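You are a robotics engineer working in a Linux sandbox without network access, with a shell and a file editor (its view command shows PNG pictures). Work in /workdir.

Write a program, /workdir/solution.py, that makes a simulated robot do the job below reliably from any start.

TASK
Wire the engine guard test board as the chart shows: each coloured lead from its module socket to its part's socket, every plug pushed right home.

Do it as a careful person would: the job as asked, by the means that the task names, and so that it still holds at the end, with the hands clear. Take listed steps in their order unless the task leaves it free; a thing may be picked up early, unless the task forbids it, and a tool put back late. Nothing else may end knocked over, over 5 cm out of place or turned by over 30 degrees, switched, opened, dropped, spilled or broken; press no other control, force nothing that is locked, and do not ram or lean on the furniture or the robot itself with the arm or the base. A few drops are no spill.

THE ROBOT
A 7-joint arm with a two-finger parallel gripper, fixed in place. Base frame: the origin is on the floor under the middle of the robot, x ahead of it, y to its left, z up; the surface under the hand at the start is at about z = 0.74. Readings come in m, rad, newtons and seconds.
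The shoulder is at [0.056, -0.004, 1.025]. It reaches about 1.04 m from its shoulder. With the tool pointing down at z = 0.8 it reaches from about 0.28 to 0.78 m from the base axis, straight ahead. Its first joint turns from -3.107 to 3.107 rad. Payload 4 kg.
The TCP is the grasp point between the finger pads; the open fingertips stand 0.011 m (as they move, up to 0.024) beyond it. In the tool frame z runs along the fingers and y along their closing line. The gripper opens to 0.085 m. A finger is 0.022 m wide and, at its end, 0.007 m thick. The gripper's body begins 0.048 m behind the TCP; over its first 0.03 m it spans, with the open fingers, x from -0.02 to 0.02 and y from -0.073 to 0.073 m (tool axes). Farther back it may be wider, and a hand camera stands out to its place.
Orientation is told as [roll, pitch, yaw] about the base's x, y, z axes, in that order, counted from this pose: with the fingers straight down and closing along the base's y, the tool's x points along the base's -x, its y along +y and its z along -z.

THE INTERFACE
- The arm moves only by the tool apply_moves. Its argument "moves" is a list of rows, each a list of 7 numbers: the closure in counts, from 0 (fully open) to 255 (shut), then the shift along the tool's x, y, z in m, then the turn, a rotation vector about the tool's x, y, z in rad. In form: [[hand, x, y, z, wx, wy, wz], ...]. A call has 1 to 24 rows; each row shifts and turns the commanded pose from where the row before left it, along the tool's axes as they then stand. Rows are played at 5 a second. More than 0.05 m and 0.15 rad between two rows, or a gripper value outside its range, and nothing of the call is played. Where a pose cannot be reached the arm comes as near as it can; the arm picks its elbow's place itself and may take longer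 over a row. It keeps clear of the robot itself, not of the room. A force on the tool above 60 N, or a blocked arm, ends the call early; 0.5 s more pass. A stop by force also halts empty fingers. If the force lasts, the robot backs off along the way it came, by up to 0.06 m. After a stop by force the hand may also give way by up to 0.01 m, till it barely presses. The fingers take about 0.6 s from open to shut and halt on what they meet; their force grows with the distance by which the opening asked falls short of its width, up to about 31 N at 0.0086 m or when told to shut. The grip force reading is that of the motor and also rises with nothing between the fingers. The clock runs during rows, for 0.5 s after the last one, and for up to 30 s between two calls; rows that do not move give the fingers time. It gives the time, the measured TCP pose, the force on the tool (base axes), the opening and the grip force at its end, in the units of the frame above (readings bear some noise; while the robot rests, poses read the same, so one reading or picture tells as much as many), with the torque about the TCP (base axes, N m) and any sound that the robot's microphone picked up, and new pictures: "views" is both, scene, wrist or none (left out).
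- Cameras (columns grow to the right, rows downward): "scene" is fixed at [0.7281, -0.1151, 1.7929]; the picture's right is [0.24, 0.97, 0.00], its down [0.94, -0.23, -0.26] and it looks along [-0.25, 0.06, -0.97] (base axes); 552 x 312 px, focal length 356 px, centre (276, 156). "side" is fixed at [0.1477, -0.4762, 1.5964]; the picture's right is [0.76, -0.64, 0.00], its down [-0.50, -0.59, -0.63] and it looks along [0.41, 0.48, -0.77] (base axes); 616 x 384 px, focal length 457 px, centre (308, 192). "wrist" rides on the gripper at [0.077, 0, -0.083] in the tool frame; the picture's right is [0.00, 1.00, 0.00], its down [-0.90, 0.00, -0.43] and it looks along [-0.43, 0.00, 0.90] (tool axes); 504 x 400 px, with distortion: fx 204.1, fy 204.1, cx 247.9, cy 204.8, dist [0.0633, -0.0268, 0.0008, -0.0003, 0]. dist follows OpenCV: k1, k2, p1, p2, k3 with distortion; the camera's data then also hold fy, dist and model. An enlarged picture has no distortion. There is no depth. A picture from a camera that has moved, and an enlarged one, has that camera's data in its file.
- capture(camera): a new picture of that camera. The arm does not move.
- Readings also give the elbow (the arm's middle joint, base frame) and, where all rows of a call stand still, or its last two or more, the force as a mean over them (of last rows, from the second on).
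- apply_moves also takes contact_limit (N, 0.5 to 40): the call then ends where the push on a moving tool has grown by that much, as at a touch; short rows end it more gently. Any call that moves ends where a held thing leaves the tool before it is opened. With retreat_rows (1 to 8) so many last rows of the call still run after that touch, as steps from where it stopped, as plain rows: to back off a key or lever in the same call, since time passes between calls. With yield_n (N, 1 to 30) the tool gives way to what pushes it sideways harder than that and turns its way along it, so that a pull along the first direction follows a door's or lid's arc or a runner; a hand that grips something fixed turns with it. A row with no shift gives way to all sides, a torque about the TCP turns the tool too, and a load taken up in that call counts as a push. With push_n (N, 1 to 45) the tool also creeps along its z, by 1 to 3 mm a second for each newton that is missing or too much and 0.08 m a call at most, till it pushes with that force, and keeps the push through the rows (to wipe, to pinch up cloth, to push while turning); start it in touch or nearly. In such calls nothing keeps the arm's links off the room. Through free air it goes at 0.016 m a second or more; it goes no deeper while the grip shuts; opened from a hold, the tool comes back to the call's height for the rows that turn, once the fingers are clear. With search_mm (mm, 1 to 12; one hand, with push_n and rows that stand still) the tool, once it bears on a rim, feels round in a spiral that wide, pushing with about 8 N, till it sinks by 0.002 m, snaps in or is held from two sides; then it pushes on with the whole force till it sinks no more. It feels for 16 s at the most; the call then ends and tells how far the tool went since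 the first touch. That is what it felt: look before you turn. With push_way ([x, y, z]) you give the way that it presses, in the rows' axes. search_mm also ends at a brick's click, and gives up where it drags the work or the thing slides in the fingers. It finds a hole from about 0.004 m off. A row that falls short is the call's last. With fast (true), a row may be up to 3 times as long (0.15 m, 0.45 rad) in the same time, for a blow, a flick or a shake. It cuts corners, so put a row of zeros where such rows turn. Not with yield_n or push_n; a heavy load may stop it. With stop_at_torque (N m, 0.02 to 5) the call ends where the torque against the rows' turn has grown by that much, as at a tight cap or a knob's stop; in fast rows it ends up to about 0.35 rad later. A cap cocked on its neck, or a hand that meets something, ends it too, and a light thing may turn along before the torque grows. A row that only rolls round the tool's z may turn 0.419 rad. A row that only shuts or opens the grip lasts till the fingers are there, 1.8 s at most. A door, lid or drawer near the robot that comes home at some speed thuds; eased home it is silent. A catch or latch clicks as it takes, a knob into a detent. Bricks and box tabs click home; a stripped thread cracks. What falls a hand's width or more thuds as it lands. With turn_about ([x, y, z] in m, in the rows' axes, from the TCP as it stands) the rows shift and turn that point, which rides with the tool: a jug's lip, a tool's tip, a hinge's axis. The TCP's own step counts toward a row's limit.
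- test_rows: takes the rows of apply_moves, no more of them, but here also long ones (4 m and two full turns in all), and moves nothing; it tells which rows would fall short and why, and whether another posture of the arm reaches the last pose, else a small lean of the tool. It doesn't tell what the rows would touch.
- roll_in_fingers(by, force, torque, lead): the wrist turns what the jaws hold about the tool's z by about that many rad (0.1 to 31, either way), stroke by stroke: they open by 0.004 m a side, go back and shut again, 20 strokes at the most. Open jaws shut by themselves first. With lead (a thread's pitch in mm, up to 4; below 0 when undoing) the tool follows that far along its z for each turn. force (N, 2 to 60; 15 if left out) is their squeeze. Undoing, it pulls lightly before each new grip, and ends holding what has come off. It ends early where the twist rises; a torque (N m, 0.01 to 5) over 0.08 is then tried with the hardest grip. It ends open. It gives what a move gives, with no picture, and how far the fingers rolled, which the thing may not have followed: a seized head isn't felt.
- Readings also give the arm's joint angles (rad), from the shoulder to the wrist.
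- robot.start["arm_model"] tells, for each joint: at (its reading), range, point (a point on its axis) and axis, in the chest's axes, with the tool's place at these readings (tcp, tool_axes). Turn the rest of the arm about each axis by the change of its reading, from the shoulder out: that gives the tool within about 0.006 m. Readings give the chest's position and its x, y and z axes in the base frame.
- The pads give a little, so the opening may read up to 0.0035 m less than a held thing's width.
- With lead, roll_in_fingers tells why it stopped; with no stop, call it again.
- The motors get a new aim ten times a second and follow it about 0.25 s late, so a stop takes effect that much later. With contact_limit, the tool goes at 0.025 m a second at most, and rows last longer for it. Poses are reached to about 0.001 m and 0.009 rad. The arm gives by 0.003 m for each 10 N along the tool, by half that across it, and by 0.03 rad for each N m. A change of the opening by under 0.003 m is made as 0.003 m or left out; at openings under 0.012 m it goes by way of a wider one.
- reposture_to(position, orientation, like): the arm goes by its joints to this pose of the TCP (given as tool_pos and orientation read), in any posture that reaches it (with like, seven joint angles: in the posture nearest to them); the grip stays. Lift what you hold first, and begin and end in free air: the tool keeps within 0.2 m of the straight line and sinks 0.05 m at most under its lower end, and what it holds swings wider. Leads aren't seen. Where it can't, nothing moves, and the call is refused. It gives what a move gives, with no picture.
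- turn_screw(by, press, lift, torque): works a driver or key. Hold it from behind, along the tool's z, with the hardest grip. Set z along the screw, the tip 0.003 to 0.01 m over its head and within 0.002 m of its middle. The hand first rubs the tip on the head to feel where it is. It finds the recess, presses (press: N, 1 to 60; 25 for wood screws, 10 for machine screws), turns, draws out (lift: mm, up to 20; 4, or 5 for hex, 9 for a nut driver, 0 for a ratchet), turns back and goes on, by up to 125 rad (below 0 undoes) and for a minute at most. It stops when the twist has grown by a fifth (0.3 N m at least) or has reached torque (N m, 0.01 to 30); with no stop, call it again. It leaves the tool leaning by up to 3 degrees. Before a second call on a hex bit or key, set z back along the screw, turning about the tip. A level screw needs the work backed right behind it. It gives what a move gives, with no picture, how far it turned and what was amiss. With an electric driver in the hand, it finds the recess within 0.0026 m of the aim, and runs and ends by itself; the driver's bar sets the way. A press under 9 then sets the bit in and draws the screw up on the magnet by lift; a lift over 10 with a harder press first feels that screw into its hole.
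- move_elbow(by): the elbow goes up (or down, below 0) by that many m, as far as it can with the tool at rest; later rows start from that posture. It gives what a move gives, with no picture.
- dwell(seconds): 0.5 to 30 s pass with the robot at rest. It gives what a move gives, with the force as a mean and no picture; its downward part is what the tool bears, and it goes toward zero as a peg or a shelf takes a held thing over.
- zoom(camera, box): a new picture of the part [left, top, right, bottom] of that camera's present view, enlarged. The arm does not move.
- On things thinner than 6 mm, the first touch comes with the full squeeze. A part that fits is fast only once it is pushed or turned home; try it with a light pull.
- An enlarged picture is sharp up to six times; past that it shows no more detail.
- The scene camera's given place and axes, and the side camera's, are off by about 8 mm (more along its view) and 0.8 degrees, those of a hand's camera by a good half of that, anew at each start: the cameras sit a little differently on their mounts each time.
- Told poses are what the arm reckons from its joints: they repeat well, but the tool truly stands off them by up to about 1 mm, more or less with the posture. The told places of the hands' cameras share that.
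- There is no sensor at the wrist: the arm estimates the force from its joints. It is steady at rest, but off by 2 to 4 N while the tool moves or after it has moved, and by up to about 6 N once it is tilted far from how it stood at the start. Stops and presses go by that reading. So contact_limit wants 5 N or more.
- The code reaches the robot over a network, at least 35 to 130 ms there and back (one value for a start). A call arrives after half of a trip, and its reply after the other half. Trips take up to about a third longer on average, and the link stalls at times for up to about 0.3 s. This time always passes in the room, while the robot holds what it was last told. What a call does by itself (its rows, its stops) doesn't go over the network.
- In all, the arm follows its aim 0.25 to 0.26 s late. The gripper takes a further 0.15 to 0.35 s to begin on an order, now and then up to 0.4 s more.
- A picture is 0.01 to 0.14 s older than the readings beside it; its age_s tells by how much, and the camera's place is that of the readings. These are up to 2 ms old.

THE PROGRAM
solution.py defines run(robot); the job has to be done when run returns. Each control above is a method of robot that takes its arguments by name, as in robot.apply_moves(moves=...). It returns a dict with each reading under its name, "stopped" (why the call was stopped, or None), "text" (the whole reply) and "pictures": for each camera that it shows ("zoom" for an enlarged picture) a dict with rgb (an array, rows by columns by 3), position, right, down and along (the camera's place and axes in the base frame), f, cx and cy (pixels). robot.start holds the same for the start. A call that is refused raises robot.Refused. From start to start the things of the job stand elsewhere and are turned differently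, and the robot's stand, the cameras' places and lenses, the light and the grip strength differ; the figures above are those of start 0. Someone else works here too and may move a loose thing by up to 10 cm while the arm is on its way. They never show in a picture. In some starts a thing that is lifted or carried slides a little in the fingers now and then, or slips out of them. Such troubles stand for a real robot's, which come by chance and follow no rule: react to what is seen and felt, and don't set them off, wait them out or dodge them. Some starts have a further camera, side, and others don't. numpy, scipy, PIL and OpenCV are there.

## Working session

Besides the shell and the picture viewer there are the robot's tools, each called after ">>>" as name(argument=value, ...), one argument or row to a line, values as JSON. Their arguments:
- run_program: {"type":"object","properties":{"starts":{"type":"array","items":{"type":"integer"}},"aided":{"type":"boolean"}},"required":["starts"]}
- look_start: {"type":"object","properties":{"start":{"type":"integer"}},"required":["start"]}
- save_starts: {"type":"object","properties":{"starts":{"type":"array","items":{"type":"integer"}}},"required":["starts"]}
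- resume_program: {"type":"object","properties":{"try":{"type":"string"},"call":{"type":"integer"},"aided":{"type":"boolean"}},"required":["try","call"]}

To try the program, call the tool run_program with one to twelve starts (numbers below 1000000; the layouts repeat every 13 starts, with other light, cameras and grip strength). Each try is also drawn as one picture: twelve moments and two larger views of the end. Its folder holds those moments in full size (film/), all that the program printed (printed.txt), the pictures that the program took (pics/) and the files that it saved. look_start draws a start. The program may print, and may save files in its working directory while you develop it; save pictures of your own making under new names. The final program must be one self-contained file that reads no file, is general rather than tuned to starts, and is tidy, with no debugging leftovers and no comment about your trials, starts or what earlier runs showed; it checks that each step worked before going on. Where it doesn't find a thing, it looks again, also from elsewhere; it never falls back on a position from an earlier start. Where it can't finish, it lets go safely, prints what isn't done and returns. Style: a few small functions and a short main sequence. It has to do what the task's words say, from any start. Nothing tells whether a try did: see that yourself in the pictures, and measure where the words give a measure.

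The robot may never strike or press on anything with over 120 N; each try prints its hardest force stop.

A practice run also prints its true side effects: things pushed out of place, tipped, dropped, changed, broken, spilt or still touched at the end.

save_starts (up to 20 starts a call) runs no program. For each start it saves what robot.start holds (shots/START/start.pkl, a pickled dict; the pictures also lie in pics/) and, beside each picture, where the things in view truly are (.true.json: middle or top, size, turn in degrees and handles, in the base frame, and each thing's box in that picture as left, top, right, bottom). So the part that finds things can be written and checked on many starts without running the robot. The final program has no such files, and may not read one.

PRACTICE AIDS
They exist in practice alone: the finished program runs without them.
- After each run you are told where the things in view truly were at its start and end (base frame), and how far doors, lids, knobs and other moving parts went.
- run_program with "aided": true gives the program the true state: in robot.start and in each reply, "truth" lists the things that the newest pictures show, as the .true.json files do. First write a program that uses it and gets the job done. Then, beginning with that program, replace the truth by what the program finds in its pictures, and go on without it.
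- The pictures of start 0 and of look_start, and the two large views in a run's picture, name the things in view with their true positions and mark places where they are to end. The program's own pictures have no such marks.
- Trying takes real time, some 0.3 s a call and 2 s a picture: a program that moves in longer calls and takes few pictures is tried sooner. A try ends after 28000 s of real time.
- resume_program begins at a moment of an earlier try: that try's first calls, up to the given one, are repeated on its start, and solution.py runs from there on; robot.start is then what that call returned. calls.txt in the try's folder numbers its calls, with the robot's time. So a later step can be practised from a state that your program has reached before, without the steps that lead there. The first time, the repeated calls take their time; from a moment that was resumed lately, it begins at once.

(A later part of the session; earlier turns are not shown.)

```bash
cd /workdir; cat > summ.py <<'E'
import sys,re,glob
for r in sys.argv[1:]:
  for d in sorted(glob.glob(f'/workdir/runs/{r}*')):
    L=open(d+'/log.txt').read().split('\n'); out=[]; cur=None
    for l in L:
        m=re.search(r'== socket (\d+) (\w+)',l)
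        if m: cur=[f"{m[1]}{m[2][:3]}:"]; out.append(cur); continue
        if '== inspect' in l: cur=['INSPECT']; out.append(cur); continue
        if cur is None: continue
        if 'examine' in l and l.endswith('None'): cur.append('x')
        if 'plan lay' in l: cur.append('C' if 'cord' in l else 'L')
        if 'plan insert' in l: cur.append('I')
        if 'no plan' in l: cur.append('0')
        if 'take False' in l: cur.append('[take]')
        if 'carry False' in l: cur.append('[carry]')
        if 'start_pin' in l: cur.append('[pin]' if 'False' in l else ('' if l.count('/')<9 else f"p{len(re.findall(r' 2[45]/',l))//2+1}"))
        if 'press' in l: cur.append('[press]' if 'False' in l else '+')
        if 'pop' in l: cur.append('[POP]')
        if 'thud' in l: cur.append('[THUD]')
        if 'out of reach' in l: cur.append('[reach]')
        if 'REFUSED' in l: cur.append('[ref]')
        if 'left the' in l or 'leaves' in l: cur.append('[slip]')
        if 'Traceback' in l: cur.append('[CRASH]')
    print(d.split('/')[-1],len(out),' '.join(''.join(c) for c in out))
E
python summ.py 016; grep -h 'press' runs/016_start{13,15,17,20}/log.txt | awk '{print $3,$(NF-1),$NF}' | tr '\n' ';'; grep -h '!' runs/016*/log.txt | grep -v "^\[[0-9]*\]    !  \['heard: snap'\]" | cut -c1-220 | head -30
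```

```text
016_start13 30 8gre:I+ 7whi:I[pin] 7whi:L 7whi:I+ 6yel:L 6yel:I+ 10red:I+ 11bla:I+ 9blu:L 9blu:I+ 2whi:L 0yel:L 1gre:L 3red:L 5bla:L 4blu:L 4blu:L 1gre:I+ 5bla:xxL[slip][take] 5bla:xIp3+ 4blu:L 4blu:L 0yel:0 6yel:I[POP]+ 0yel:L 0yel:0 6yel:I[POP]+ 3red:L 3red:I+ 2whi:I+
016_start15 30 8gre:I+ 6yel:L 6yel:I+ 7whi:I+ 11bla:Ip3+ 10red:L 10red:I+ 9blu:I+ 0yel:L 2whi:L 3red:I+ 4blu:Ip6+ 1gre:L 5bla:L 5bla:L 5bla:L 5bla:L 1gre:I+ 0yel:I+ 2whi:L 2whi:xI+ 5bla:I[take] 5bla:Ip2[press] 5bla:xL[take] 5bla:I[take] 5bla:L 5bla:L 5bla:L[carry] 5bla:I+ INSPECT++++++++
016_start17 21 7whi:0C 7whi:I[slip][take] 7whi:I[pin] 7whi:L 8gre:xL 8gre:I+ 6yel:xL 6yel:I+ 10red:L 10red:I+ 11bla:Ip2+ 9blu:I+ 7whi:I+ 4blu:I+ 0yel:I+ 2whi:I+ 3red:I+ 5bla:I+ 1gre:L 1gre:I+ INSPECT+++++++
016_start18 25 8gre:I+ 7whi:I+ 6yel:L 6yel:L 6yel:I+ 11bla:L 11bla:I+ 10red:L 10red:Ip3+ 9blu:0C 9blu:I+ 0yel:I+ 1gre:L 1gre:L 1gre:L 1gre:L 2whi:I+ 3red:I+ 4blu:0 9blu:I[POP]+ 4blu:L 4blu:I+ 5bla:I+ 1gre:I+ INSPECT++++++++
016_start20 17 8gre:I+ 7whi:xxI+ 6yel:xIp5+ 11bla:L 11bla:I+ 10red:L 10red:I+ 9blu:0C 9blu:I+ 0yel:Ip3+ 1gre:I+ 3red:I+ 2whi:L 4blu:I+ 5bla:Ip6+ 2whi:I+ INSPECT++++++++
016_start21 30 8gre:I+ 7whi:L 7whi:I+ 6yel:I+ 11bla:L 11bla:Ip2+ 10red:L 10red:I+ 9blu:L 9blu:L 9blu:I+ 1gre:L 3red:L 5bla:L 0yel:I+ 2whi:L[carry][reach][THUD] 4blu:I+ 3red:I+ 1gre:L 1gre:I[slip][take] 1gre:I[press] 5bla:I+ 2whi:xI[press] 2whi:I[take] 2whi:I[take] 1gre:I+ 2whi:I[take] 2whi:I[take] 2whi:I[take] 2whi:I[take]
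8 3.8/25/3 -0.6/22/2;7 3.9/20/2 -0.2/17/1;6 19.9/1/0 0.4/8/1;10 3.6/22/2 -0.4/20/1;11 4.0/15/1 -0.0/12/1;9 3.8/15/3 1.0/13/2;1 4.5/13/4 0.7/12/4;5 3.9/12/4 1.7/12/2;6 4.5/14/5 -0.2/14/5;6 4.3/14/4 -0.3/10/4;3 3.9/25/4 -0.6/21/5;2 4.0/22/3 -0.4/20/4;8 3.6/25/1 -0.6/23/2;6 3.6/25/3 -0.4/27/0;7 3.7/19/1 -0.6/17/1;11 4.0/20/3 -0.4/19/3;10 5.3/16/2 1.0/15/0;9 3.7/30/4 -0.7/27/3;3 4.1/28/5 -0.6/32/1;4 4.1/18/4 -0.6/18/3;1 4.0/26/2 -0.6/23/2;0 3.9/11/2 0.1/9/1;2 3.7/22/1 -0.5/20/1;5 19.9/1/2 -4.1/1/2;5 4.0/27/3 1.4/27/3;8 19.7/1/1 -0.4/7/0;6 19.7/1/3 -0.4/9/1;7 20.2/1/2 -0.4/7/1;11 20.6/2/2 -0.5/9/1;10 2.5/12/1 1.6/13/2;9 2.0/15/1 1.7/18/0;0 19.8/1/1 0.1/7/1;5 19.8/1/2 1.8/9/2;8 3.9/18/3 -0.2/16/3;6 3.7/22/2 -0.4/19/2;10 4.6/15/2 1.4/13/2;11 3.8/13/2 -0.1/11/2;9 4.5/20/4 -0.2/15/4;7 4.4/28/6 -0.5/25/6;4 4.3/20/2 -0.3/16/2;0 3.8/25/4 -0.3/24/4;2 3.7/18/2 -0.3/16/2;3 4.4/19/3 -0.4/19/3;5 4.3/19/3 -0.2/17/2;1 3.7/15/3 -0.2/13/2;8 20.3/1/1 -0.3/8/2;6 20.0/0/0 -0.3/6/2;10 19.8/0/1 1.6/10/3;9 20.2/1/2 -0.4/7/3;7 20.3/-1/1 -0.4/7/3;4 19.8/1/1 -0.2/8/2;0 20.2/1/1 -0.2/6/2;8 4.3/18/2 -0.0/13/4;7 4.6/23/3 -0.0/4/3;6 4.5/26/1 -0.2/27/3;11 4.2/28/4 0.1/25/4;10 4.2/20/3 -0.0/17/1;9 4.8/20/5 0.3/15/4;0 2.2/26/3 1.0/28/2;1 4.5/28/4 -0.0/25/4;3 4.4/25/3 0.2/23/6;4 4.4/21/2 -0.0/19/4;5 4.6/27/3 0.3/23/4;2 4.4/20/2 0.2/17/3;8 19.9/3/3 0.1/11/2;7 1.9/18/3 1.2/21/3;6 19.8/3/2 0.1/11/1;11 19.9/2/4 -0.0/11/5;10 19.6/3/4 -0.1/11/2;9 19.8/5/0 0.2/11/2;0 2.4/25/3 1.4/26/3;5 19.9/3/4 0.3/11/2;[1861]    ! stopped in row 6: the held thing left the tool; the commanded pose is now the measured one [] F [-1.6, 1.8, -1.2] w 0.0
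[2189]    !  ['heard: pop'] F [-1.8, 1.9, -1.9] w 0.0134
[2391]    !  ['heard: pop'] F [-1.2, 1.7, -1.7] w 0.0131
[405]    ! stopped in row 3: the force on the tool passed its limit at 60 N (the readings are from after the stop); the commanded pose is now the measured one ['heard: snap'] F [0.2, -0.4, 1.9] w 0.0
[1192]    ! stopped in row 3: the force on the tool passed its limit at 60 N (the readings are from after the stop); the commanded pose is now the measured one ['heard: snap'] F [0.7, -0.6, 2.0] w 0.0
[2463]    ! stopped in row 6: the force on the tool changed by as much as was asked; the commanded pose now lies on the row's line, as far along as the tool got [] F [6.2, 0.6, -1.7] w 0.0136
[261]    ! stopped in row 7: the held thing left the tool; the commanded pose is now the measured one [] F [0.3, 0.8, -1.2] w 0.0
[1824]    !  ['heard: pop'] F [0.5, 3.7, -2.7] w 0.0137
[2240]    ! stopped in row 3: the force on the tool passed its limit at 60 N (the readings are from after the stop); the commanded pose is now the measured one ['heard: snap'] F [0.4, 2.0, 0.4] w 0.0
[330]    ! stopped in row 2: the force on the tool passed its limit at 60 N (the readings are from after the stop); the commanded pose is now the measured one ['heard: snap'] F [0.2, 3.1, 3.8] w 0.0
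[488]    ! stopped in row 3: the force on the tool passed its limit at 60 N (the readings are from after the stop); the commanded pose is now the measured one ['heard: snap'] F [1.0, 2.6, 3.0] w 0.0
[1260]    ! stopped in row 3: the force on the tool passed its limit at 60 N (the readings are from after the stop); the commanded pose is now the measured one ['heard: snap'] F [-0.1, -1.4, 2.2] w 0.0
[1627]    ! stopped in row 16: the force on the tool changed by as much as was asked; the commanded pose now lies on the row's line, as far along as the tool got [] F [0.8, -4.0, -2.6] w 0.0135
[1633]    ! stopped in row 11: the arm was blocked; the commanded pose is now the measured one [] F [2.3, -14.9, -7.0] w 0.0135
[1636]    ! stopped in row 10: the arm was blocked; the commanded pose is now the measured one [] F [0.8, -14.1, -0.7] w 0.0135
[1643]    !  ["out of reach, approached as far as the arm can: row 1 (row 1: the arm can't take that pose from this posture; short by 0.0 m and 0.052 rad)"] F [2.2, -21.6, -8.0] w 0.0819
[1646]    !  ['heard: thud'] F [-1.2, -1.5, 1.2] w 0.0853
[1960]    ! stopped in row 7: the held thing left the tool; the commanded pose is now the measured one [] F [-2.1, 0.2, -0.6] w 0.0
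[2426]    ! stopped in row 3: the force on the tool passed its limit at 60 N (the readings are from after the stop); the commanded pose is now the measured one ['heard: snap'] F [-1.9, 0.9, 3.6] w 0.0
```

```bash
cd /workdir && ls && wc -l src/*.py && cat src/a_head.py src/b_arm.py
```

```text
dev
dl.py
e1.py
e2.py
explib.py
meas.py
mk.sh
mont.py
my
ov.py
ov2.py
pics
runs
sheet.py
shots
solution.py
src
start0
summ.py
t_blk.py
t_blob.py
t_cord.py
t_dim.py
t_fit.py
t_grasp.py
t_one.py
truth.py
  158 src/a_head.py
  150 src/b_arm.py
   72 src/c_view.py
  198 src/d_board.py
  230 src/e_plug.py
  220 src/f_plan.py
  203 src/g_act.py
 1231 total
"""Wires the engine guard test board as its chart shows."""
import contextlib
import functools
import itertools
from collections import namedtuple

import cv2
import numpy as np
from scipy.optimize import least_squares
from scipy.spatial.transform import Rotation

UP = np.array([0.0, 0.0, 1.0])
TOOL_DOWN = np.diag([-1.0, 1.0, -1.0])
SHOULDER = np.array([0.056, -0.004, 1.025])
UPPER_ARM, FOREARM, HAND_LENGTH = 0.421, 0.314, 0.310
TABLE_Z = 0.74
WIDE_OPEN = 0.085

# The board's frame: origin on its top, between the racks; x towards the chart, y to the left.
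BOARD_HEIGHT = 0.03
SOCKETS = np.array([[x, (2.5 - i) * pitch, 0.0] for x, pitch in ((0.015, 0.046), (-0.06, 0.056)) for i in range(6)])
MODULE_SOCKETS, PART_SOCKETS = range(6), range(6, 12)
RING_RADIUS = 0.0081
RACK_HOLES = np.array([[0.042 * (i - 2.5), y, -0.005] for y in (0.232, -0.232) for i in range(6)])
# Fixed things as (low corner, high corner, the lead colours that they could be mistaken for).
FIXTURES = [((-0.13, -0.18, -0.03), (0.09, 0.18, 0.0), "white"),
            ((0.051, -0.042, 0.0), (0.08, 0.042, 0.016), "black"),
            ((-0.126, 0.217, -0.03), (0.126, 0.247, -0.005), ""),
            ((-0.126, -0.247, -0.03), (0.126, -0.217, -0.005), "")]
FIXTURES += [((-0.108 - r, y - r, 0.0), (-0.108 + r, y + r, h), alike) for y, r, h, alike in (
    (0.14, 0.011, 0.03, "red yellow"), (0.084, 0.015, 0.018, "red yellow"), (0.028, 0.013, 0.026, "green white black"),
    (-0.028, 0.014, 0.024, "black white"), (-0.084, 0.009, 0.018, "red"), (-0.14, 0.009, 0.018, "black"))]
FIXTURES += [((x - 0.012, y - 0.011, -0.03), (x + 0.012, y + 0.011, -0.027), "white black")
             for x in (-0.1, 0.06) for y in (0.191, -0.191)]
TABLE = ((-0.42, -0.51, -0.1), (0.37, 0.6, -BOARD_HEIGHT), "")
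SURROUNDINGS = [((-0.7, -0.7, 0), (0.7, -0.5, 1.0), ""), ((0.36, -0.7, 0), (0.7, 0.7, 1.0), ""),
                ((0.0, 0.44, 0), (0.7, 0.7, 0.01), "")]
SHELF = (0.11, 0.61)
MAP_HALF = 0.7
TILES = ((-0.25, 0.0), (-0.22, 0.28), (0.07, 0.28), (0.0, 0.0), (0.07, -0.28), (-0.22, -0.28))

# The chart's frame: origin amid its dots; x up the sheet, y to the left, z out of the sheet.
CHART_DOTS = np.array([[x, (2.5 - i) * pitch, 0.0] for x, pitch in ((0.0615, 0.0575), (-0.0615, 0.0655)) for i in range(6)])
CHART_SHEET = ((-0.146, -0.203, -0.004), (0.168, 0.203, 0.0), "yellow green white red blue black")

# A plug's frame: origin where the pin leaves the body; z along the pin, x along the cord's sleeve.
PLUG_RADIUS, PLUG_LENGTH, PIN_LENGTH = 0.007, 0.028, 0.018
SLEEVE_Z, SLEEVE_RADIUS, SLEEVE_END = -0.008, 0.003, 0.017
PLUG_MIDDLE = np.array([0.0, 0.0, -PLUG_LENGTH / 2])
PIN_TIP = np.array([0.0, 0.0, PIN_LENGTH])
PLUG_GRIP, CORD_GRIP = (0.0122, 0.0148), (0.001, 0.006)
SLANTS = (0, 18, -18, 37, -37, 45, -45, 55, -55, 70, -70, 90, -90, 110, -110)
RELEASE_OPENING, HOVER, HOME_WITHIN = 0.024, 0.1, 0.0018
FEELING = 0.001 * np.array([(0, 0), (2.5, 0), (-2.5, 0), (0, 2.5), (0, -2.5), (5, 0), (-5, 0),
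                            (2.5, 2.5), (-2.5, -2.5), (2.5, -2.5), (-2.5, 2.5)])
MOST_STEPS = 45

COLOURS = ("yellow", "green", "white", "red", "blue", "black")
HUES = {"yellow": (39.5, 65, 0.56), "green": (85, 170, 0.24), "red": (-25, 17, 0.48), "blue": (205, 245, 0.32)}


def unit(v):
    return v / np.maximum(np.linalg.norm(v, axis=-1, keepdims=True), 1e-12)


def turn(vector):
    return Rotation.from_rotvec(vector).as_matrix()


def wrapped(angle):
    return (angle + np.pi) % (2 * np.pi) - np.pi


def heading(v):
    return np.arctan2(v[1], v[0])


def level(angle):
    return np.array([np.cos(angle), np.sin(angle), 0.0])


class Frame(namedtuple("Frame", "at axes")):
    """A place with its axes as columns."""

    def point(self, local):
        return self.at + np.asarray(local) @ self.axes.T

    def local(self, points):
        return (np.asarray(points) - self.at) @ self.axes

    def times(self, inner):
        return Frame(self.point(inner.at), self.axes @ inner.axes)

    def inverse(self):
        return Frame(-self.at @ self.axes, self.axes.T)

    def moved(self, shift):
        return Frame(self.at + shift, self.axes)

    def nudged(self, change):
        """Shifted by change[:3] and turned by change[3:], along its own axes."""
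        return Frame(self.point(change[:3]), self.axes @ turn(change[3:]))

    def change_to(self, other):
        return np.r_[self.local(other.at), Rotation.from_matrix(self.axes.T @ other.axes).as_rotvec()]


CHART_PLACE = Frame(np.array([0.22, 0.0, 0.096]), turn([0.0, -np.radians(60), 0.0]))


class Box(namedtuple("Box", "frame low high alike", defaults=[""])):
    """A block between two corners in a frame."""

    def distance(self, points):
        local = self.frame.local(points)
        beyond = np.maximum(self.low - local, local - self.high)
        return np.linalg.norm(np.maximum(beyond, 0), axis=-1) + np.minimum(beyond.max(-1), 0)

    def hit(self, eye, rays, margin=0.0):
        """How far each ray goes till it meets the block."""
        start, slope = self.frame.local(eye), 1 / (rays @ self.frame.axes + 1e-12)
        one, other = (self.low - start - margin) * slope, (self.high - start + margin) * slope
        enter, leave = np.minimum(one, other).max(-1), np.maximum(one, other).min(-1)
        return np.where((enter < leave) & (enter > 0), enter, np.inf)


def fingertip(width):
    """How far the fingertips stand beyond the TCP at this opening."""
    return np.sqrt(0.057 ** 2 - (width / 2 - 0.005) ** 2) - 0.033


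def hand_boxes(tool, width):
    """The fingers, then the rest of the hand and the wrist."""
    tip, y = fingertip(width), width / 2
    finger = [((-0.011, y, tip - 0.008), (0.011, y + 0.008, tip)),
              ((-0.011, y, tip - 0.038), (0.011, y + 0.014, tip - 0.008)),
              ((-0.014, y - 0.002, tip - 0.05), (0.014, y + 0.03, tip - 0.038))]
    finger += [((a[0], -b[1], a[2]), (b[0], -a[1], b[2])) for a, b in finger]
    rest = [((-0.02, -0.06 - y / 3, -0.085), (0.02, 0.06 + y / 3, tip - 0.055)),
            ((-0.04, -0.04, -0.15), (0.04, 0.04, -0.088)), ((-0.056, -0.02, -0.12), (-0.036, 0.02, -0.078)),
            ((0.062, -0.015, -0.108), (0.094, 0.015, -0.078)), ((0.035, -0.045, -0.168), (0.08, 0.045, -0.138)),
            ((-0.046, -0.046, -0.36), (0.046, 0.046, -0.15))]
    return [Box(tool, low, high) for low, high in finger + rest]


@functools.lru_cache
def hand_points(width):
    """Points on the fingers, and on the rest of the hand with a margin round it, in the tool's frame."""
    clouds = []
    for index, box in enumerate(hand_boxes(None, width)):
        margin, pitch = (0.0, 0.004) if index < 6 else (0.004, 0.012)
        low, high = np.array(box.low) - margin, np.array(box.high) + margin
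        ticks = [np.linspace(a, b, int(np.ceil((b - a) / pitch)) + 1) for a, b in zip(low, high)]
        grid = np.stack(np.meshgrid(*ticks), -1).reshape(-1, 3)
        clouds.append(grid[(np.isclose(grid, low) | np.isclose(grid, high)).any(1)])
    return np.concatenate(clouds[:6]), np.concatenate(clouds[6:])


# ---------------------------------------------------------------- the arm

def tool_axes(lean, spin):
    """Tool axes for a lean (level rotation vector) and a spin (0: the camera stands on the far side)."""
    return turn([lean[0], lean[1], 0.0]) @ turn(UP * (spin + np.pi)) @ TOOL_DOWN


def tilted(way, lean):
    """Tool axes with the camera on the side `way` and the fingers pointing that way by `lean`."""
    return tool_axes(-lean * level(way + np.pi / 2), way)


PARKED = Frame(np.array([0.53, 0.0, 1.03]), tilted(0.0, 0.6))


def lean_and_spin(pose):
    """The inverse of tool_axes, with the spin on the side that the last joint can reach."""
    z = pose.axes[:, 2]
    lean = unit(np.cross(-UP, z)) * np.arccos(np.clip(-z[2], -1, 1))
    bearing = heading(pose.at - HAND_LENGTH * z - SHOULDER * [0, 1, 1])
    return lean[:2], bearing + wrapped(heading(turn(-lean) @ pose.axes[:, 0]) - bearing)


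def posture(pose):
    """Joint angles with the elbow straight up, and the room left to the arm's limits (below 0: out of reach)."""
    wrist = pose.at - HAND_LENGTH * pose.axes[:, 2] - SHOULDER
    reach = np.linalg.norm(wrist)
    bend = np.arccos(np.clip((reach ** 2 - UPPER_ARM ** 2 - FOREARM ** 2) / (2 * UPPER_ARM * FOREARM), -1, 1))
    raised = np.arccos(wrist[2] / reach) - np.arctan2(FOREARM * np.sin(bend), UPPER_ARM + FOREARM * np.cos(bend))
    hand = (turn(UP * heading(wrist)) @ turn([0, raised + bend, 0])).T @ pose.axes
    twist, fold = np.arctan2(hand[1, 2], hand[0, 2]), np.arccos(np.clip(hand[2, 2], -1, 1))
    room = min(10 * (0.715 - reach), 2.45 - bend, 1.97 - fold, 4 * wrist[0] - 0.2)
    return [heading(wrist), raised, 0.0, bend, twist, fold, np.arctan2(hand[2, 1], hand[2, 0])], room


def in_reach(pose):
    return posture(pose)[1] > 0 and abs(wrapped(lean_and_spin(pose)[1] - heading(pose.at))) < 2.75


def leaning_poses(point, local, spin):
    """Tool poses in reach that have their point `local` at `point`, leaning more and more towards the robot."""
    for lean in np.arange(0.0, 1.2, 0.06):
        axes = tool_axes(-lean * level(heading(point) + np.pi / 2), spin)
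        pose = Frame(point - axes @ local, axes)
        if posture(pose)[1] > 0.05:
            yield pose


def path(poses, step):
    """Poses on straight lines from each of these to the next, beginning and ending gently."""
    between = []
    for start, end in zip(poses, poses[1:]):
        (lean0, spin0), (lean1, spin1) = lean_and_spin(start), lean_and_spin(end)
        swing = np.linalg.norm(lean1 - lean0) + abs(spin1 - spin0)
        count = int(np.ceil(max(np.linalg.norm(end.at - start.at) / step, swing / 0.14, 1e-3)))
        parts = np.cumsum(np.convolve(np.ones(count), np.ones(min(count, 3))))
        between += [Frame(start.at + t * (end.at - start.at),
                          tool_axes(lean0 + t * (lean1 - lean0), spin0 + t * (spin1 - spin0))) for t in parts / parts[-1]]
    return between


class Arm:
    """The robot with its newest reading."""

    def __init__(self, robot):
        self.robot, self.reading, self.closure = robot, robot.start, 0
        self.lens = robot.start["pictures"]["wrist"]
        self.told_mount = self.pose.inverse().times(camera_frame(self.lens))
        self.aim, self.mount_error = self.pose, np.zeros(6)

    @property
    def pose(self):
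        axes = Rotation.from_euler("xyz", self.reading["orientation"]).as_matrix() @ TOOL_DOWN
        return Frame(np.array(self.reading["tool_pos"]), axes)

    @property
    def width(self):
        return self.reading["gripper_width"]

    @property
    def force(self):
        return np.array(self.reading.get("mean force", self.reading["force"]))

    @property
    def mount(self):
        return self.told_mount.nudged(self.mount_error)

    def rows(self, poses):
        steps = [a.inverse().times(b) for a, b in zip([self.aim] + poses, poses)]
        return [[self.closure, *s.at.tolist(), *Rotation.from_matrix(s.axes).as_rotvec().tolist()] for s in steps]

    def play(self, poses, bearing=False, **options):
        """Moves through the poses; tells whether the last one was reached. The aim follows the readings,
        unless the tool is bearing on something."""
        for first in range(0, len(poses), 24):
            part = poses[first:first + 24]
            self.reading = self.robot.apply_moves(moves=self.rows(part), **options)
            if self.reading["stopped"] or "out of reach" in self.reading["text"]:
                self.aim = self.pose
                return False
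            gap = part[-1].change_to(self.pose)
            self.aim = part[-1].nudged(gap * (0 if bearing else 0.4 if np.linalg.norm(gap[:3]) < 0.0015 else 1))
        return True

    def go(self, *goals, step=0.045, rest=1, **options):
        return self.play(path([self.aim, *goals], step) + [goals[-1]] * rest, **options)

    def can(self, goals):
        """Whether the arm could go through these poses from where it stands."""
        poses = path([self.aim, *goals], 0.045)
        some = [poses[i] for i in np.unique(np.linspace(0, len(poses) - 1, 24).round().astype(int))]
        try:
            return "would fall short" not in self.robot.test_rows(moves=self.rows(some))
        except self.robot.Refused:
            return False

    def stay(self, rows=2, **options):
        return self.play([self.aim] * rows, **options)

    def open_to(self, width):
        self.closure = int(np.clip(round(255 - 3000 * width), 0, 255))
        self.stay()

    def repose(self, pose):
        """Goes to the pose by its joints, elbow up."""
        angles = Rotation.from_matrix(pose.axes @ TOOL_DOWN).as_euler("xyz")
        with contextlib.suppress(self.robot.Refused):
            self.reading = self.robot.reposture_to(position=pose.at.tolist(), orientation=angles.tolist(),
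                                                   like=[float(q) for q in posture(pose)[0]])
        self.aim = self.pose

    def zoom(self, point, span):
        """An enlarged wrist picture, `span` wide round `point`."""
        x, y, z = self.pose.times(self.mount).local(point)
        rows, columns = self.lens["rgb"].shape[:2]
        bulge = 1 + self.lens["dist"][0] * min((x * x + y * y) / z ** 2, 1)
        middle = np.array([self.lens["cx"], self.lens["cy"]]) + self.lens["f"] * bulge * np.array([x, y]) / z
        size = np.array([1.0, rows / columns]) * np.clip(self.lens["f"] * span / z, columns / 6, columns * 0.6)
        corner = np.clip(middle - size / 2, 0, [columns, rows] - size)
        reply = self.robot.zoom(camera="wrist", box=[int(n) for n in (*corner, *(corner + size))])
        return View(reply["pictures"]["zoom"], self.mount_error, self.pose, self.width)

    def viewing_poses(self, point, eye, span):
        """Tool poses with the camera at `eye` and `span` round `point` in its sight."""
        for spin in (0.0, 1.3, -1.3, 2.2, -2.2):
            for pose in leaning_poses(eye, self.mount.at, spin):
                x, y, z = pose.times(self.mount).local(point)
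                if abs(x) + span / 2 < 1.15 * z and 0.4 * span - 0.95 * z < y < 0.2 * z:
                    yield pose
```

```bash
cd /workdir && cat src/f_plan.py
```

```text
# ---------------------------------------------------------------- planning

Grasp = namedtuple("Grasp", "cost tool held opening thickness")
Plan = namedtuple("Plan", "cost grasp onward end tether seat")


@functools.lru_cache
def grips(slant):
    """Places of the TCP in a plug's frame for fingers that slant so much to its pin, and how firmly each holds."""
    axes, tip = turn([0.0, slant, 0.0]), fingertip(2 * PLUG_RADIUS)
    ends = np.array([[x, 0.0, z] for x in np.arange(-0.014, 0.0141, 0.001) for z in np.arange(-0.028, -0.001, 0.002)])
    x, _, z = np.moveaxis((np.arange(-0.027, 0, 0.001)[:, None] * UP - ends[:, None]) @ axes, -1, 0)
    within = np.minimum(0.011 - abs(x), -z)
    hold = np.minimum(np.clip(within / 0.003, 0, 1).sum(1), 13) + 300 * np.minimum(within.max(1), 0.009)
    good = (hold > 6.5) & (ends[:, 2] + 0.011 * abs(np.sin(slant)) < -0.002)
    return (ends - tip * axes[:, 2])[good], hold[good]


def carve(bench, views, middle, half):
    """For each lead colour, the points round `middle` where the views that can tell all show it."""
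    ticks = np.arange(-half, half, 0.002)
    grid = np.stack(np.meshgrid(ticks, ticks, np.arange(0.002, 0.04 + half, 0.002)), -1).reshape(-1, 3)
    grid += [middle[0], middle[1], bench.table_z]
    votes = np.zeros((len(grid), len(COLOURS)), np.int8)
    for view in views:
        image, free = view.balanced(bench.grey), view.ranges(bench.fixtures + hand_boxes(view.tool, view.width + 0.003)[:7])
        verdict = np.dstack([np.where(cv2.dilate(likeness(image, colour), np.ones((3, 3))) < 0.5, -9,
                                      view.ranges([b for b in bench.fixtures if colour in b.alike], 0.002) > free)
                             for colour in COLOURS])
        column, row = (np.clip(view.project(grid), -1, free.shape[::-1]).round().astype(int) + 1).T
        seen = np.pad(free, 1)[row, column] > np.linalg.norm(grid - view.camera.at, axis=1) - 0.003
        votes[seen] += np.pad(verdict, ((1, 1), (1, 1), (0, 0))).astype(np.int8)[row[seen], column[seen]]
    clouds = [grid[filled] for filled in votes.T >= min(3, len(views))]
    return {colour: points[bench.distance(points) > 0.001] for colour, points in zip(COLOURS, clouds)}


def strays(bench, sighting):
    """A height map of the cords and other plugs round a plug."""
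    plug = sighting.plug
    points = np.concatenate(list(carve(bench, sighting.views, plug.point(PLUG_MIDDLE), 0.044).values()))
    own = plug.point([[0, 0, z] for z in np.arange(-0.026, 0, 0.002)] + [[0.006, 0, SLEEVE_Z], [0.012, 0, SLEEVE_Z]])
    apart = np.linalg.norm((points[:, None] - own)[..., :2], axis=-1).min(1) > 0.009
    return Ground(bench.board, np.full_like(bench.bare.heights, -1)).with_balls(points[apart], 0.0015)


def grasps(bench, sighting, rng):
    """The ways to take a plug that leave the hand room, the best first."""
    plug, soft, found = sighting.plug, strays(bench, sighting), []
    sleeve = plug.point([[x, 0.0, SLEEVE_Z] for x in np.arange(0.008, SLEEVE_END + 0.003, 0.002)])
    hard = bench.ground(but=plug.at).widened(0.001).with_balls(sleeve, SLEEVE_RADIUS + 0.0003)
    level_roll = heading(np.cross(UP, plug.axes[:, 2]) @ plug.axes) - np.pi / 2
    for roll, slant in itertools.product(level_roll + np.arange(24) * np.pi / 12, np.radians(SLANTS)):
        rolled = plug.axes @ turn(UP * roll)
        axes, (places, holds) = rolled @ turn([0.0, slant, 0.0]), grips(slant)
        places = plug.at + places @ rolled.T
        if axes[2, 2] > -0.55 or abs(axes[2, 1]) > 0.52 or not in_reach(Frame(places[0], axes)):
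            continue
        for opening, penalty in ((0.03, 0), (0.021, 2)):
            fingers = np.r_[hand_points(opening)[0], hand_points(2 * PLUG_RADIUS)[0]] @ axes.T
            free = np.flatnonzero(hard.room(places[:, None] + fingers[np.argsort(fingers[:, 2])[:60]]).min(1) > 0)
            free = free[hard.room(places[free, None] + fingers).min(1, initial=1) > 0]
            if len(free):
                costs = np.sqrt(np.sum(soft.room(places[free, None] + fingers) < 0, 1)) - holds[free]
                tool = Frame(places[free[costs.argmin()]], axes)
                if hard.hand_room(tool, opening) > 0:
                    cost = costs.min() + penalty + 12 * abs(axes[2, 1]) + 4 * (1 + axes[2, 2]) + rng.uniform(0, 1.5)
                    found.append(Grasp(cost, tool, tool.inverse().times(plug), opening, PLUG_GRIP))
    return sorted(found, key=lambda grasp: grasp.cost)


def cord_stretches(points, rng):
    """The middles and directions of thin, straight stretches among the points."""
    for point in rng.permutation(points)[:150]:
        stretch = points[np.linalg.norm(points - point, axis=1) < 0.016]
        middle = stretch.mean(0)
        spread, ways = np.linalg.eigh((stretch - middle).T @ (stretch - middle) / len(stretch))
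        if len(stretch) > 20 and spread[2] > 0.0075 ** 2 and spread[1] < 0.0026 ** 2:
            yield middle, ways[:, 2]


def cord_grasps(bench, clouds, colour, rng):
    """The ways to pinch this colour's cord and no other, the best first: near a plug, so that the two hang apart."""
    ground, tip, found = bench.ground().widened(0.002), fingertip(0.0), []
    others = np.concatenate([points for c, points in clouds.items() if c != colour])
    virtual_plug = Frame(np.array([PLUG_LENGTH / 2, 0.0, 0.016]), turn([0.0, np.pi / 2, 0.0]))
    for middle, along in cord_stretches(clouds[colour], rng):
        leans = [lean * way for lean in (0.0, 0.3, 0.6) for way in (level(heading(middle)), np.sign(along @ middle) * along)]
        for lean, sign in itertools.product(leans[1:], (1, -1)):
            z = unit(lean * [1, 1, 0] - UP)
            y = sign * unit(np.cross(z, along))
            tool = Frame(middle - (tip - 0.012) * z, np.c_[np.cross(y, z), y, z])
            if abs(z @ along) > 0.75 or not in_reach(tool):
                continue
            tool = tool.moved(max(0.0, -0.0015 - ground.hand_room(tool, 0.024)) * UP)
            cord = tool.local(middle + np.linspace(-0.012, 0.012, 25)[:, None] * along)
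            hold = np.clip((tip - cord[:, 2]) / 0.006, 0, 1) @ (abs(cord[:, :2]) < [0.011, 0.005]).all(1)
            span = Box(tool, (-0.014, -0.028, tip - 0.045), (0.014, 0.028, tip + 0.004))
            own = clouds[colour][np.linalg.norm(np.cross(clouds[colour] - middle, along), axis=1) > 0.006]
            crowding = 4 * np.sqrt(np.sum(span.distance(others) < 0)) + np.sqrt(np.sum(span.distance(own) < 0))
            from_plug = min(np.linalg.norm(middle - place) for place in bench.last_seen[colour])
            cost = crowding - min(hold, 12) + 5 * np.linalg.norm(lean) + 150 * from_plug + rng.uniform(0, 2)
            found += [Grasp(cost, tool, virtual_plug, 0.024, CORD_GRIP)] * int(hold > 3)
    return sorted(found, key=lambda grasp: grasp.cost)


def stage(bench, socket):
    """The place in front of a part's socket where its lead's other plug is to wait."""
    return bench.board.point([-0.31, 1.6 * SOCKETS[socket][1], -BOARD_HEIGHT])


def lane(bench, socket):
    """Points along the way from a part's socket to its waiting place."""
    return np.linspace(stage(bench, socket), bench.holes[socket], 6)[:4]


def seats(bench, socket, held, ground):
    """The frames, with their costs, in which a held plug can go into a socket with its cord towards the robot."""
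    between_parts = -0.4 * np.sign(SOCKETS[socket][1]) * (socket in PART_SOCKETS)
    for turned in (0.0, 0.3, -0.3, 0.6, -0.6, 0.9, -0.9):
        seat = upright(bench.holes[socket], heading(-bench.board.axes[:, 0]) + between_parts + turned)
        tool = seat.moved(0.004 * UP).times(held.inverse())
        if tool.axes[2, 2] < -0.55 and in_reach(tool) and ground.hand_room(tool, RELEASE_OPENING) > 0.002:
            yield 4 * abs(turned) + 10 * (1 + tool.axes[2, 2]), seat


def free_spots(bench, near, tether):
    """Places on the open table that leave a cord from `tether` nearly straight, and what speaks against each."""
    spots = bench.board.point(plane_grid(np.array([-0.11, 0.02, -BOARD_HEIGHT]), (0.23, 0.37), 0.02).reshape(-1, 3))
    slack = 0.27 - np.linalg.norm(spots - tether, axis=1)
    good = (bench.bare.widened(0.045).room(spots) > -0.001) & (slack > 0) & (slack < 0.17)
    spots, costs = spots[good], slack[good] + 0.2 * np.linalg.norm(spots[good] - near, axis=1)
    for socket in bench.plugged:
        if bench.partner(socket) not in bench.plugged and np.linalg.norm(bench.holes[socket] - tether) > 0.01:
            costs += 3 * np.clip(0.06 - np.linalg.norm(spots[:, None] - lane(bench, socket), axis=-1).min(1), 0, 1)
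    around = spots[:, None] + plane_grid(np.zeros(3), (0.04, 0.04), 0.003).reshape(-1, 3)
    clutter = [view.sample(np.max(list(masks.values()), 0), around).mean(1) for view, masks in bench.tiles.values()]
    return spots, costs + np.max(clutter, 0)


def layings(bench, held, near, tether):
    """Tool poses that lay a held plug on the table, the best first: with its sleeve towards `tether`,
    so that the cord lets it lie, and turned so that it can be taken again for plugging in."""
    slant = np.arctan2(held.axes[0, 2], held.axes[2, 2])
    side, ground = 1 if slant > -0.1 else -1, bench.ground()
    spots, costs = free_spots(bench, near, tether)
    pins = np.arange(0, 2 * np.pi, np.pi / 9)
    turns = np.array([tilted(pin + (side < 0) * np.pi, np.clip(side * np.pi / 2 - slant, -0.65, 0.85)) for pin in pins])
    costs = costs[:, None] - 0.25 * unit(tether - spots) @ (turns @ held.axes[:, 0]).T
    ends = held.point([[0, 0, PIN_LENGTH], [0, 0, 0], [0, 0, -PLUG_LENGTH], [SLEEVE_END, 0, SLEEVE_Z]])
    lowest = min(np.min(hand_points(2 * PLUG_RADIUS)[0] @ turns[0, 2]), np.min(ends @ turns[0, 2] - [0.002, 0.007, 0.007, 0.005]))
    for i, j in zip(*np.unravel_index(np.argsort(costs, axis=None), costs.shape)):
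        tool = Frame(spots[i] - turns[j] @ held.point(PLUG_MIDDLE) * [1, 1, 0] + (0.002 - lowest) * UP, turns[j])
        poses = [Frame(spots[i] + 0.025 * UP, tilted(pins[j] + off, 0.93)) for off in (-0.35, 0.35)] + [tool]
        if all(map(in_reach, poses)) and all(ground.hand_room(pose, 0.03) > 0 for pose in poses):
            yield tool


def aloft(bench, point, height, like=None):
    """A pose in reach with the TCP at this height over the board's top, above `point` or on its near side;
    where it can be, turned like another."""
    x, y, _ = bench.board.local(point)
    lean, spin = lean_and_spin(like) if like else (np.zeros(2), 0.0)
    for back in np.arange(0.0, 0.3, 0.03):
        at = bench.board.point([min(x, 0.09) - back, y, height])
        for pose in itertools.chain((Frame(at, tool_axes(lean * share, spin)) for share in (1, 0.5)),
                                    leaning_poses(at, np.zeros(3), spin)):
            if posture(pose)[1] > 0.05 and bench.clear(pose):
                return pose
    return PARKED


def hoisting(bench, mate, landing, end):
    """Poses that take a lead up until its other plug hangs free, and then set that plug down at `landing`."""
    return [aloft(bench, mate, 0.2), aloft(bench, mate, 0.42), aloft(bench, landing, 0.42, end), aloft(bench, landing, 0.27, end)]


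def plug_plans(bench, socket, seen, rng):
    """What could be done next with a lead's plugs, the best first: to plug one in, or else to lay one better."""
    standing, ground, options = [s for s in seen if s.standing], bench.ground(), []
    anchored = bench.partner(socket) in bench.plugged
    tether = bench.holes[bench.partner(socket)] if anchored else stage(bench, socket)
    for sighting in standing or seen:
        mate = next((s for s in seen if s is not sighting), sighting).plug.at
        for rank, grasp in enumerate(grasps(bench, sighting, rng)[:40]):
            options += [(grasp.cost + 30, grasp, mate, None)] * (rank < 5)
            for cost, seat in itertools.islice(seats(bench, socket, grasp.held, ground), 2 * (len(standing) < 2)):
                options.append((grasp.cost + cost, grasp, mate, seat))
    for cost, grasp, mate, seat in sorted(options, key=lambda option: option[0]):
        tether = mate if len(standing) == 2 else tether
        for end in [seat.times(grasp.held.inverse())] if seat else itertools.islice(layings(bench, grasp.held, grasp.tool.at, tether), 3):
            if anchored or len(standing) == 2:
                lift = [end.moved(HOVER * UP)]
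            else:
                lift = hoisting(bench, mate, tether, end)
            yield Plan(cost, grasp, lift + [end.moved(0.065 * UP)], end, tether, seat)


def cord_plans(arm, bench, socket, rng):
    """Plans to lift a lead by its cord, near where its plugs were seen, and to lay it on the open table."""
    colour, landing = bench.wiring[socket], stage(bench, socket)
    for place in sorted(bench.last_seen[colour], key=np.linalg.norm)[:3]:
        middle = np.r_[place[:2] + 0.04 * unit((place - bench.board.at)[:2]), bench.table_z + 0.04]
        views = close_views(arm, bench, middle, 0.26, 0.28)
        for grasp in cord_grasps(bench, carve(bench, views, middle, 0.1), colour, rng)[:8] if len(views) > 1 else ():
            for end in itertools.islice(layings(bench, grasp.held, landing, landing), 1):
                onward = hoisting(bench, grasp.tool.at, landing, end) + [end.moved(0.065 * UP)]
                yield Plan(grasp.cost, grasp, onward, end, landing, None)


def first_passable(arm, bench, plans):
    """The first plan that the arm can carry out clear of the furniture, with the route to its grasp; or two Nones."""
    for plan in plans:
        over = plan.grasp.tool.moved(HOVER * UP)
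        if all(bench.bare.hand_room(pose, 0.03) > 0.02 for pose in path([over, *plan.onward], 0.04)):
            goals = route(arm, bench, over)
            if goals and arm.can([*goals, plan.grasp.tool, over, *plan.onward, plan.end]):
                return plan, goals
    return None, None
```

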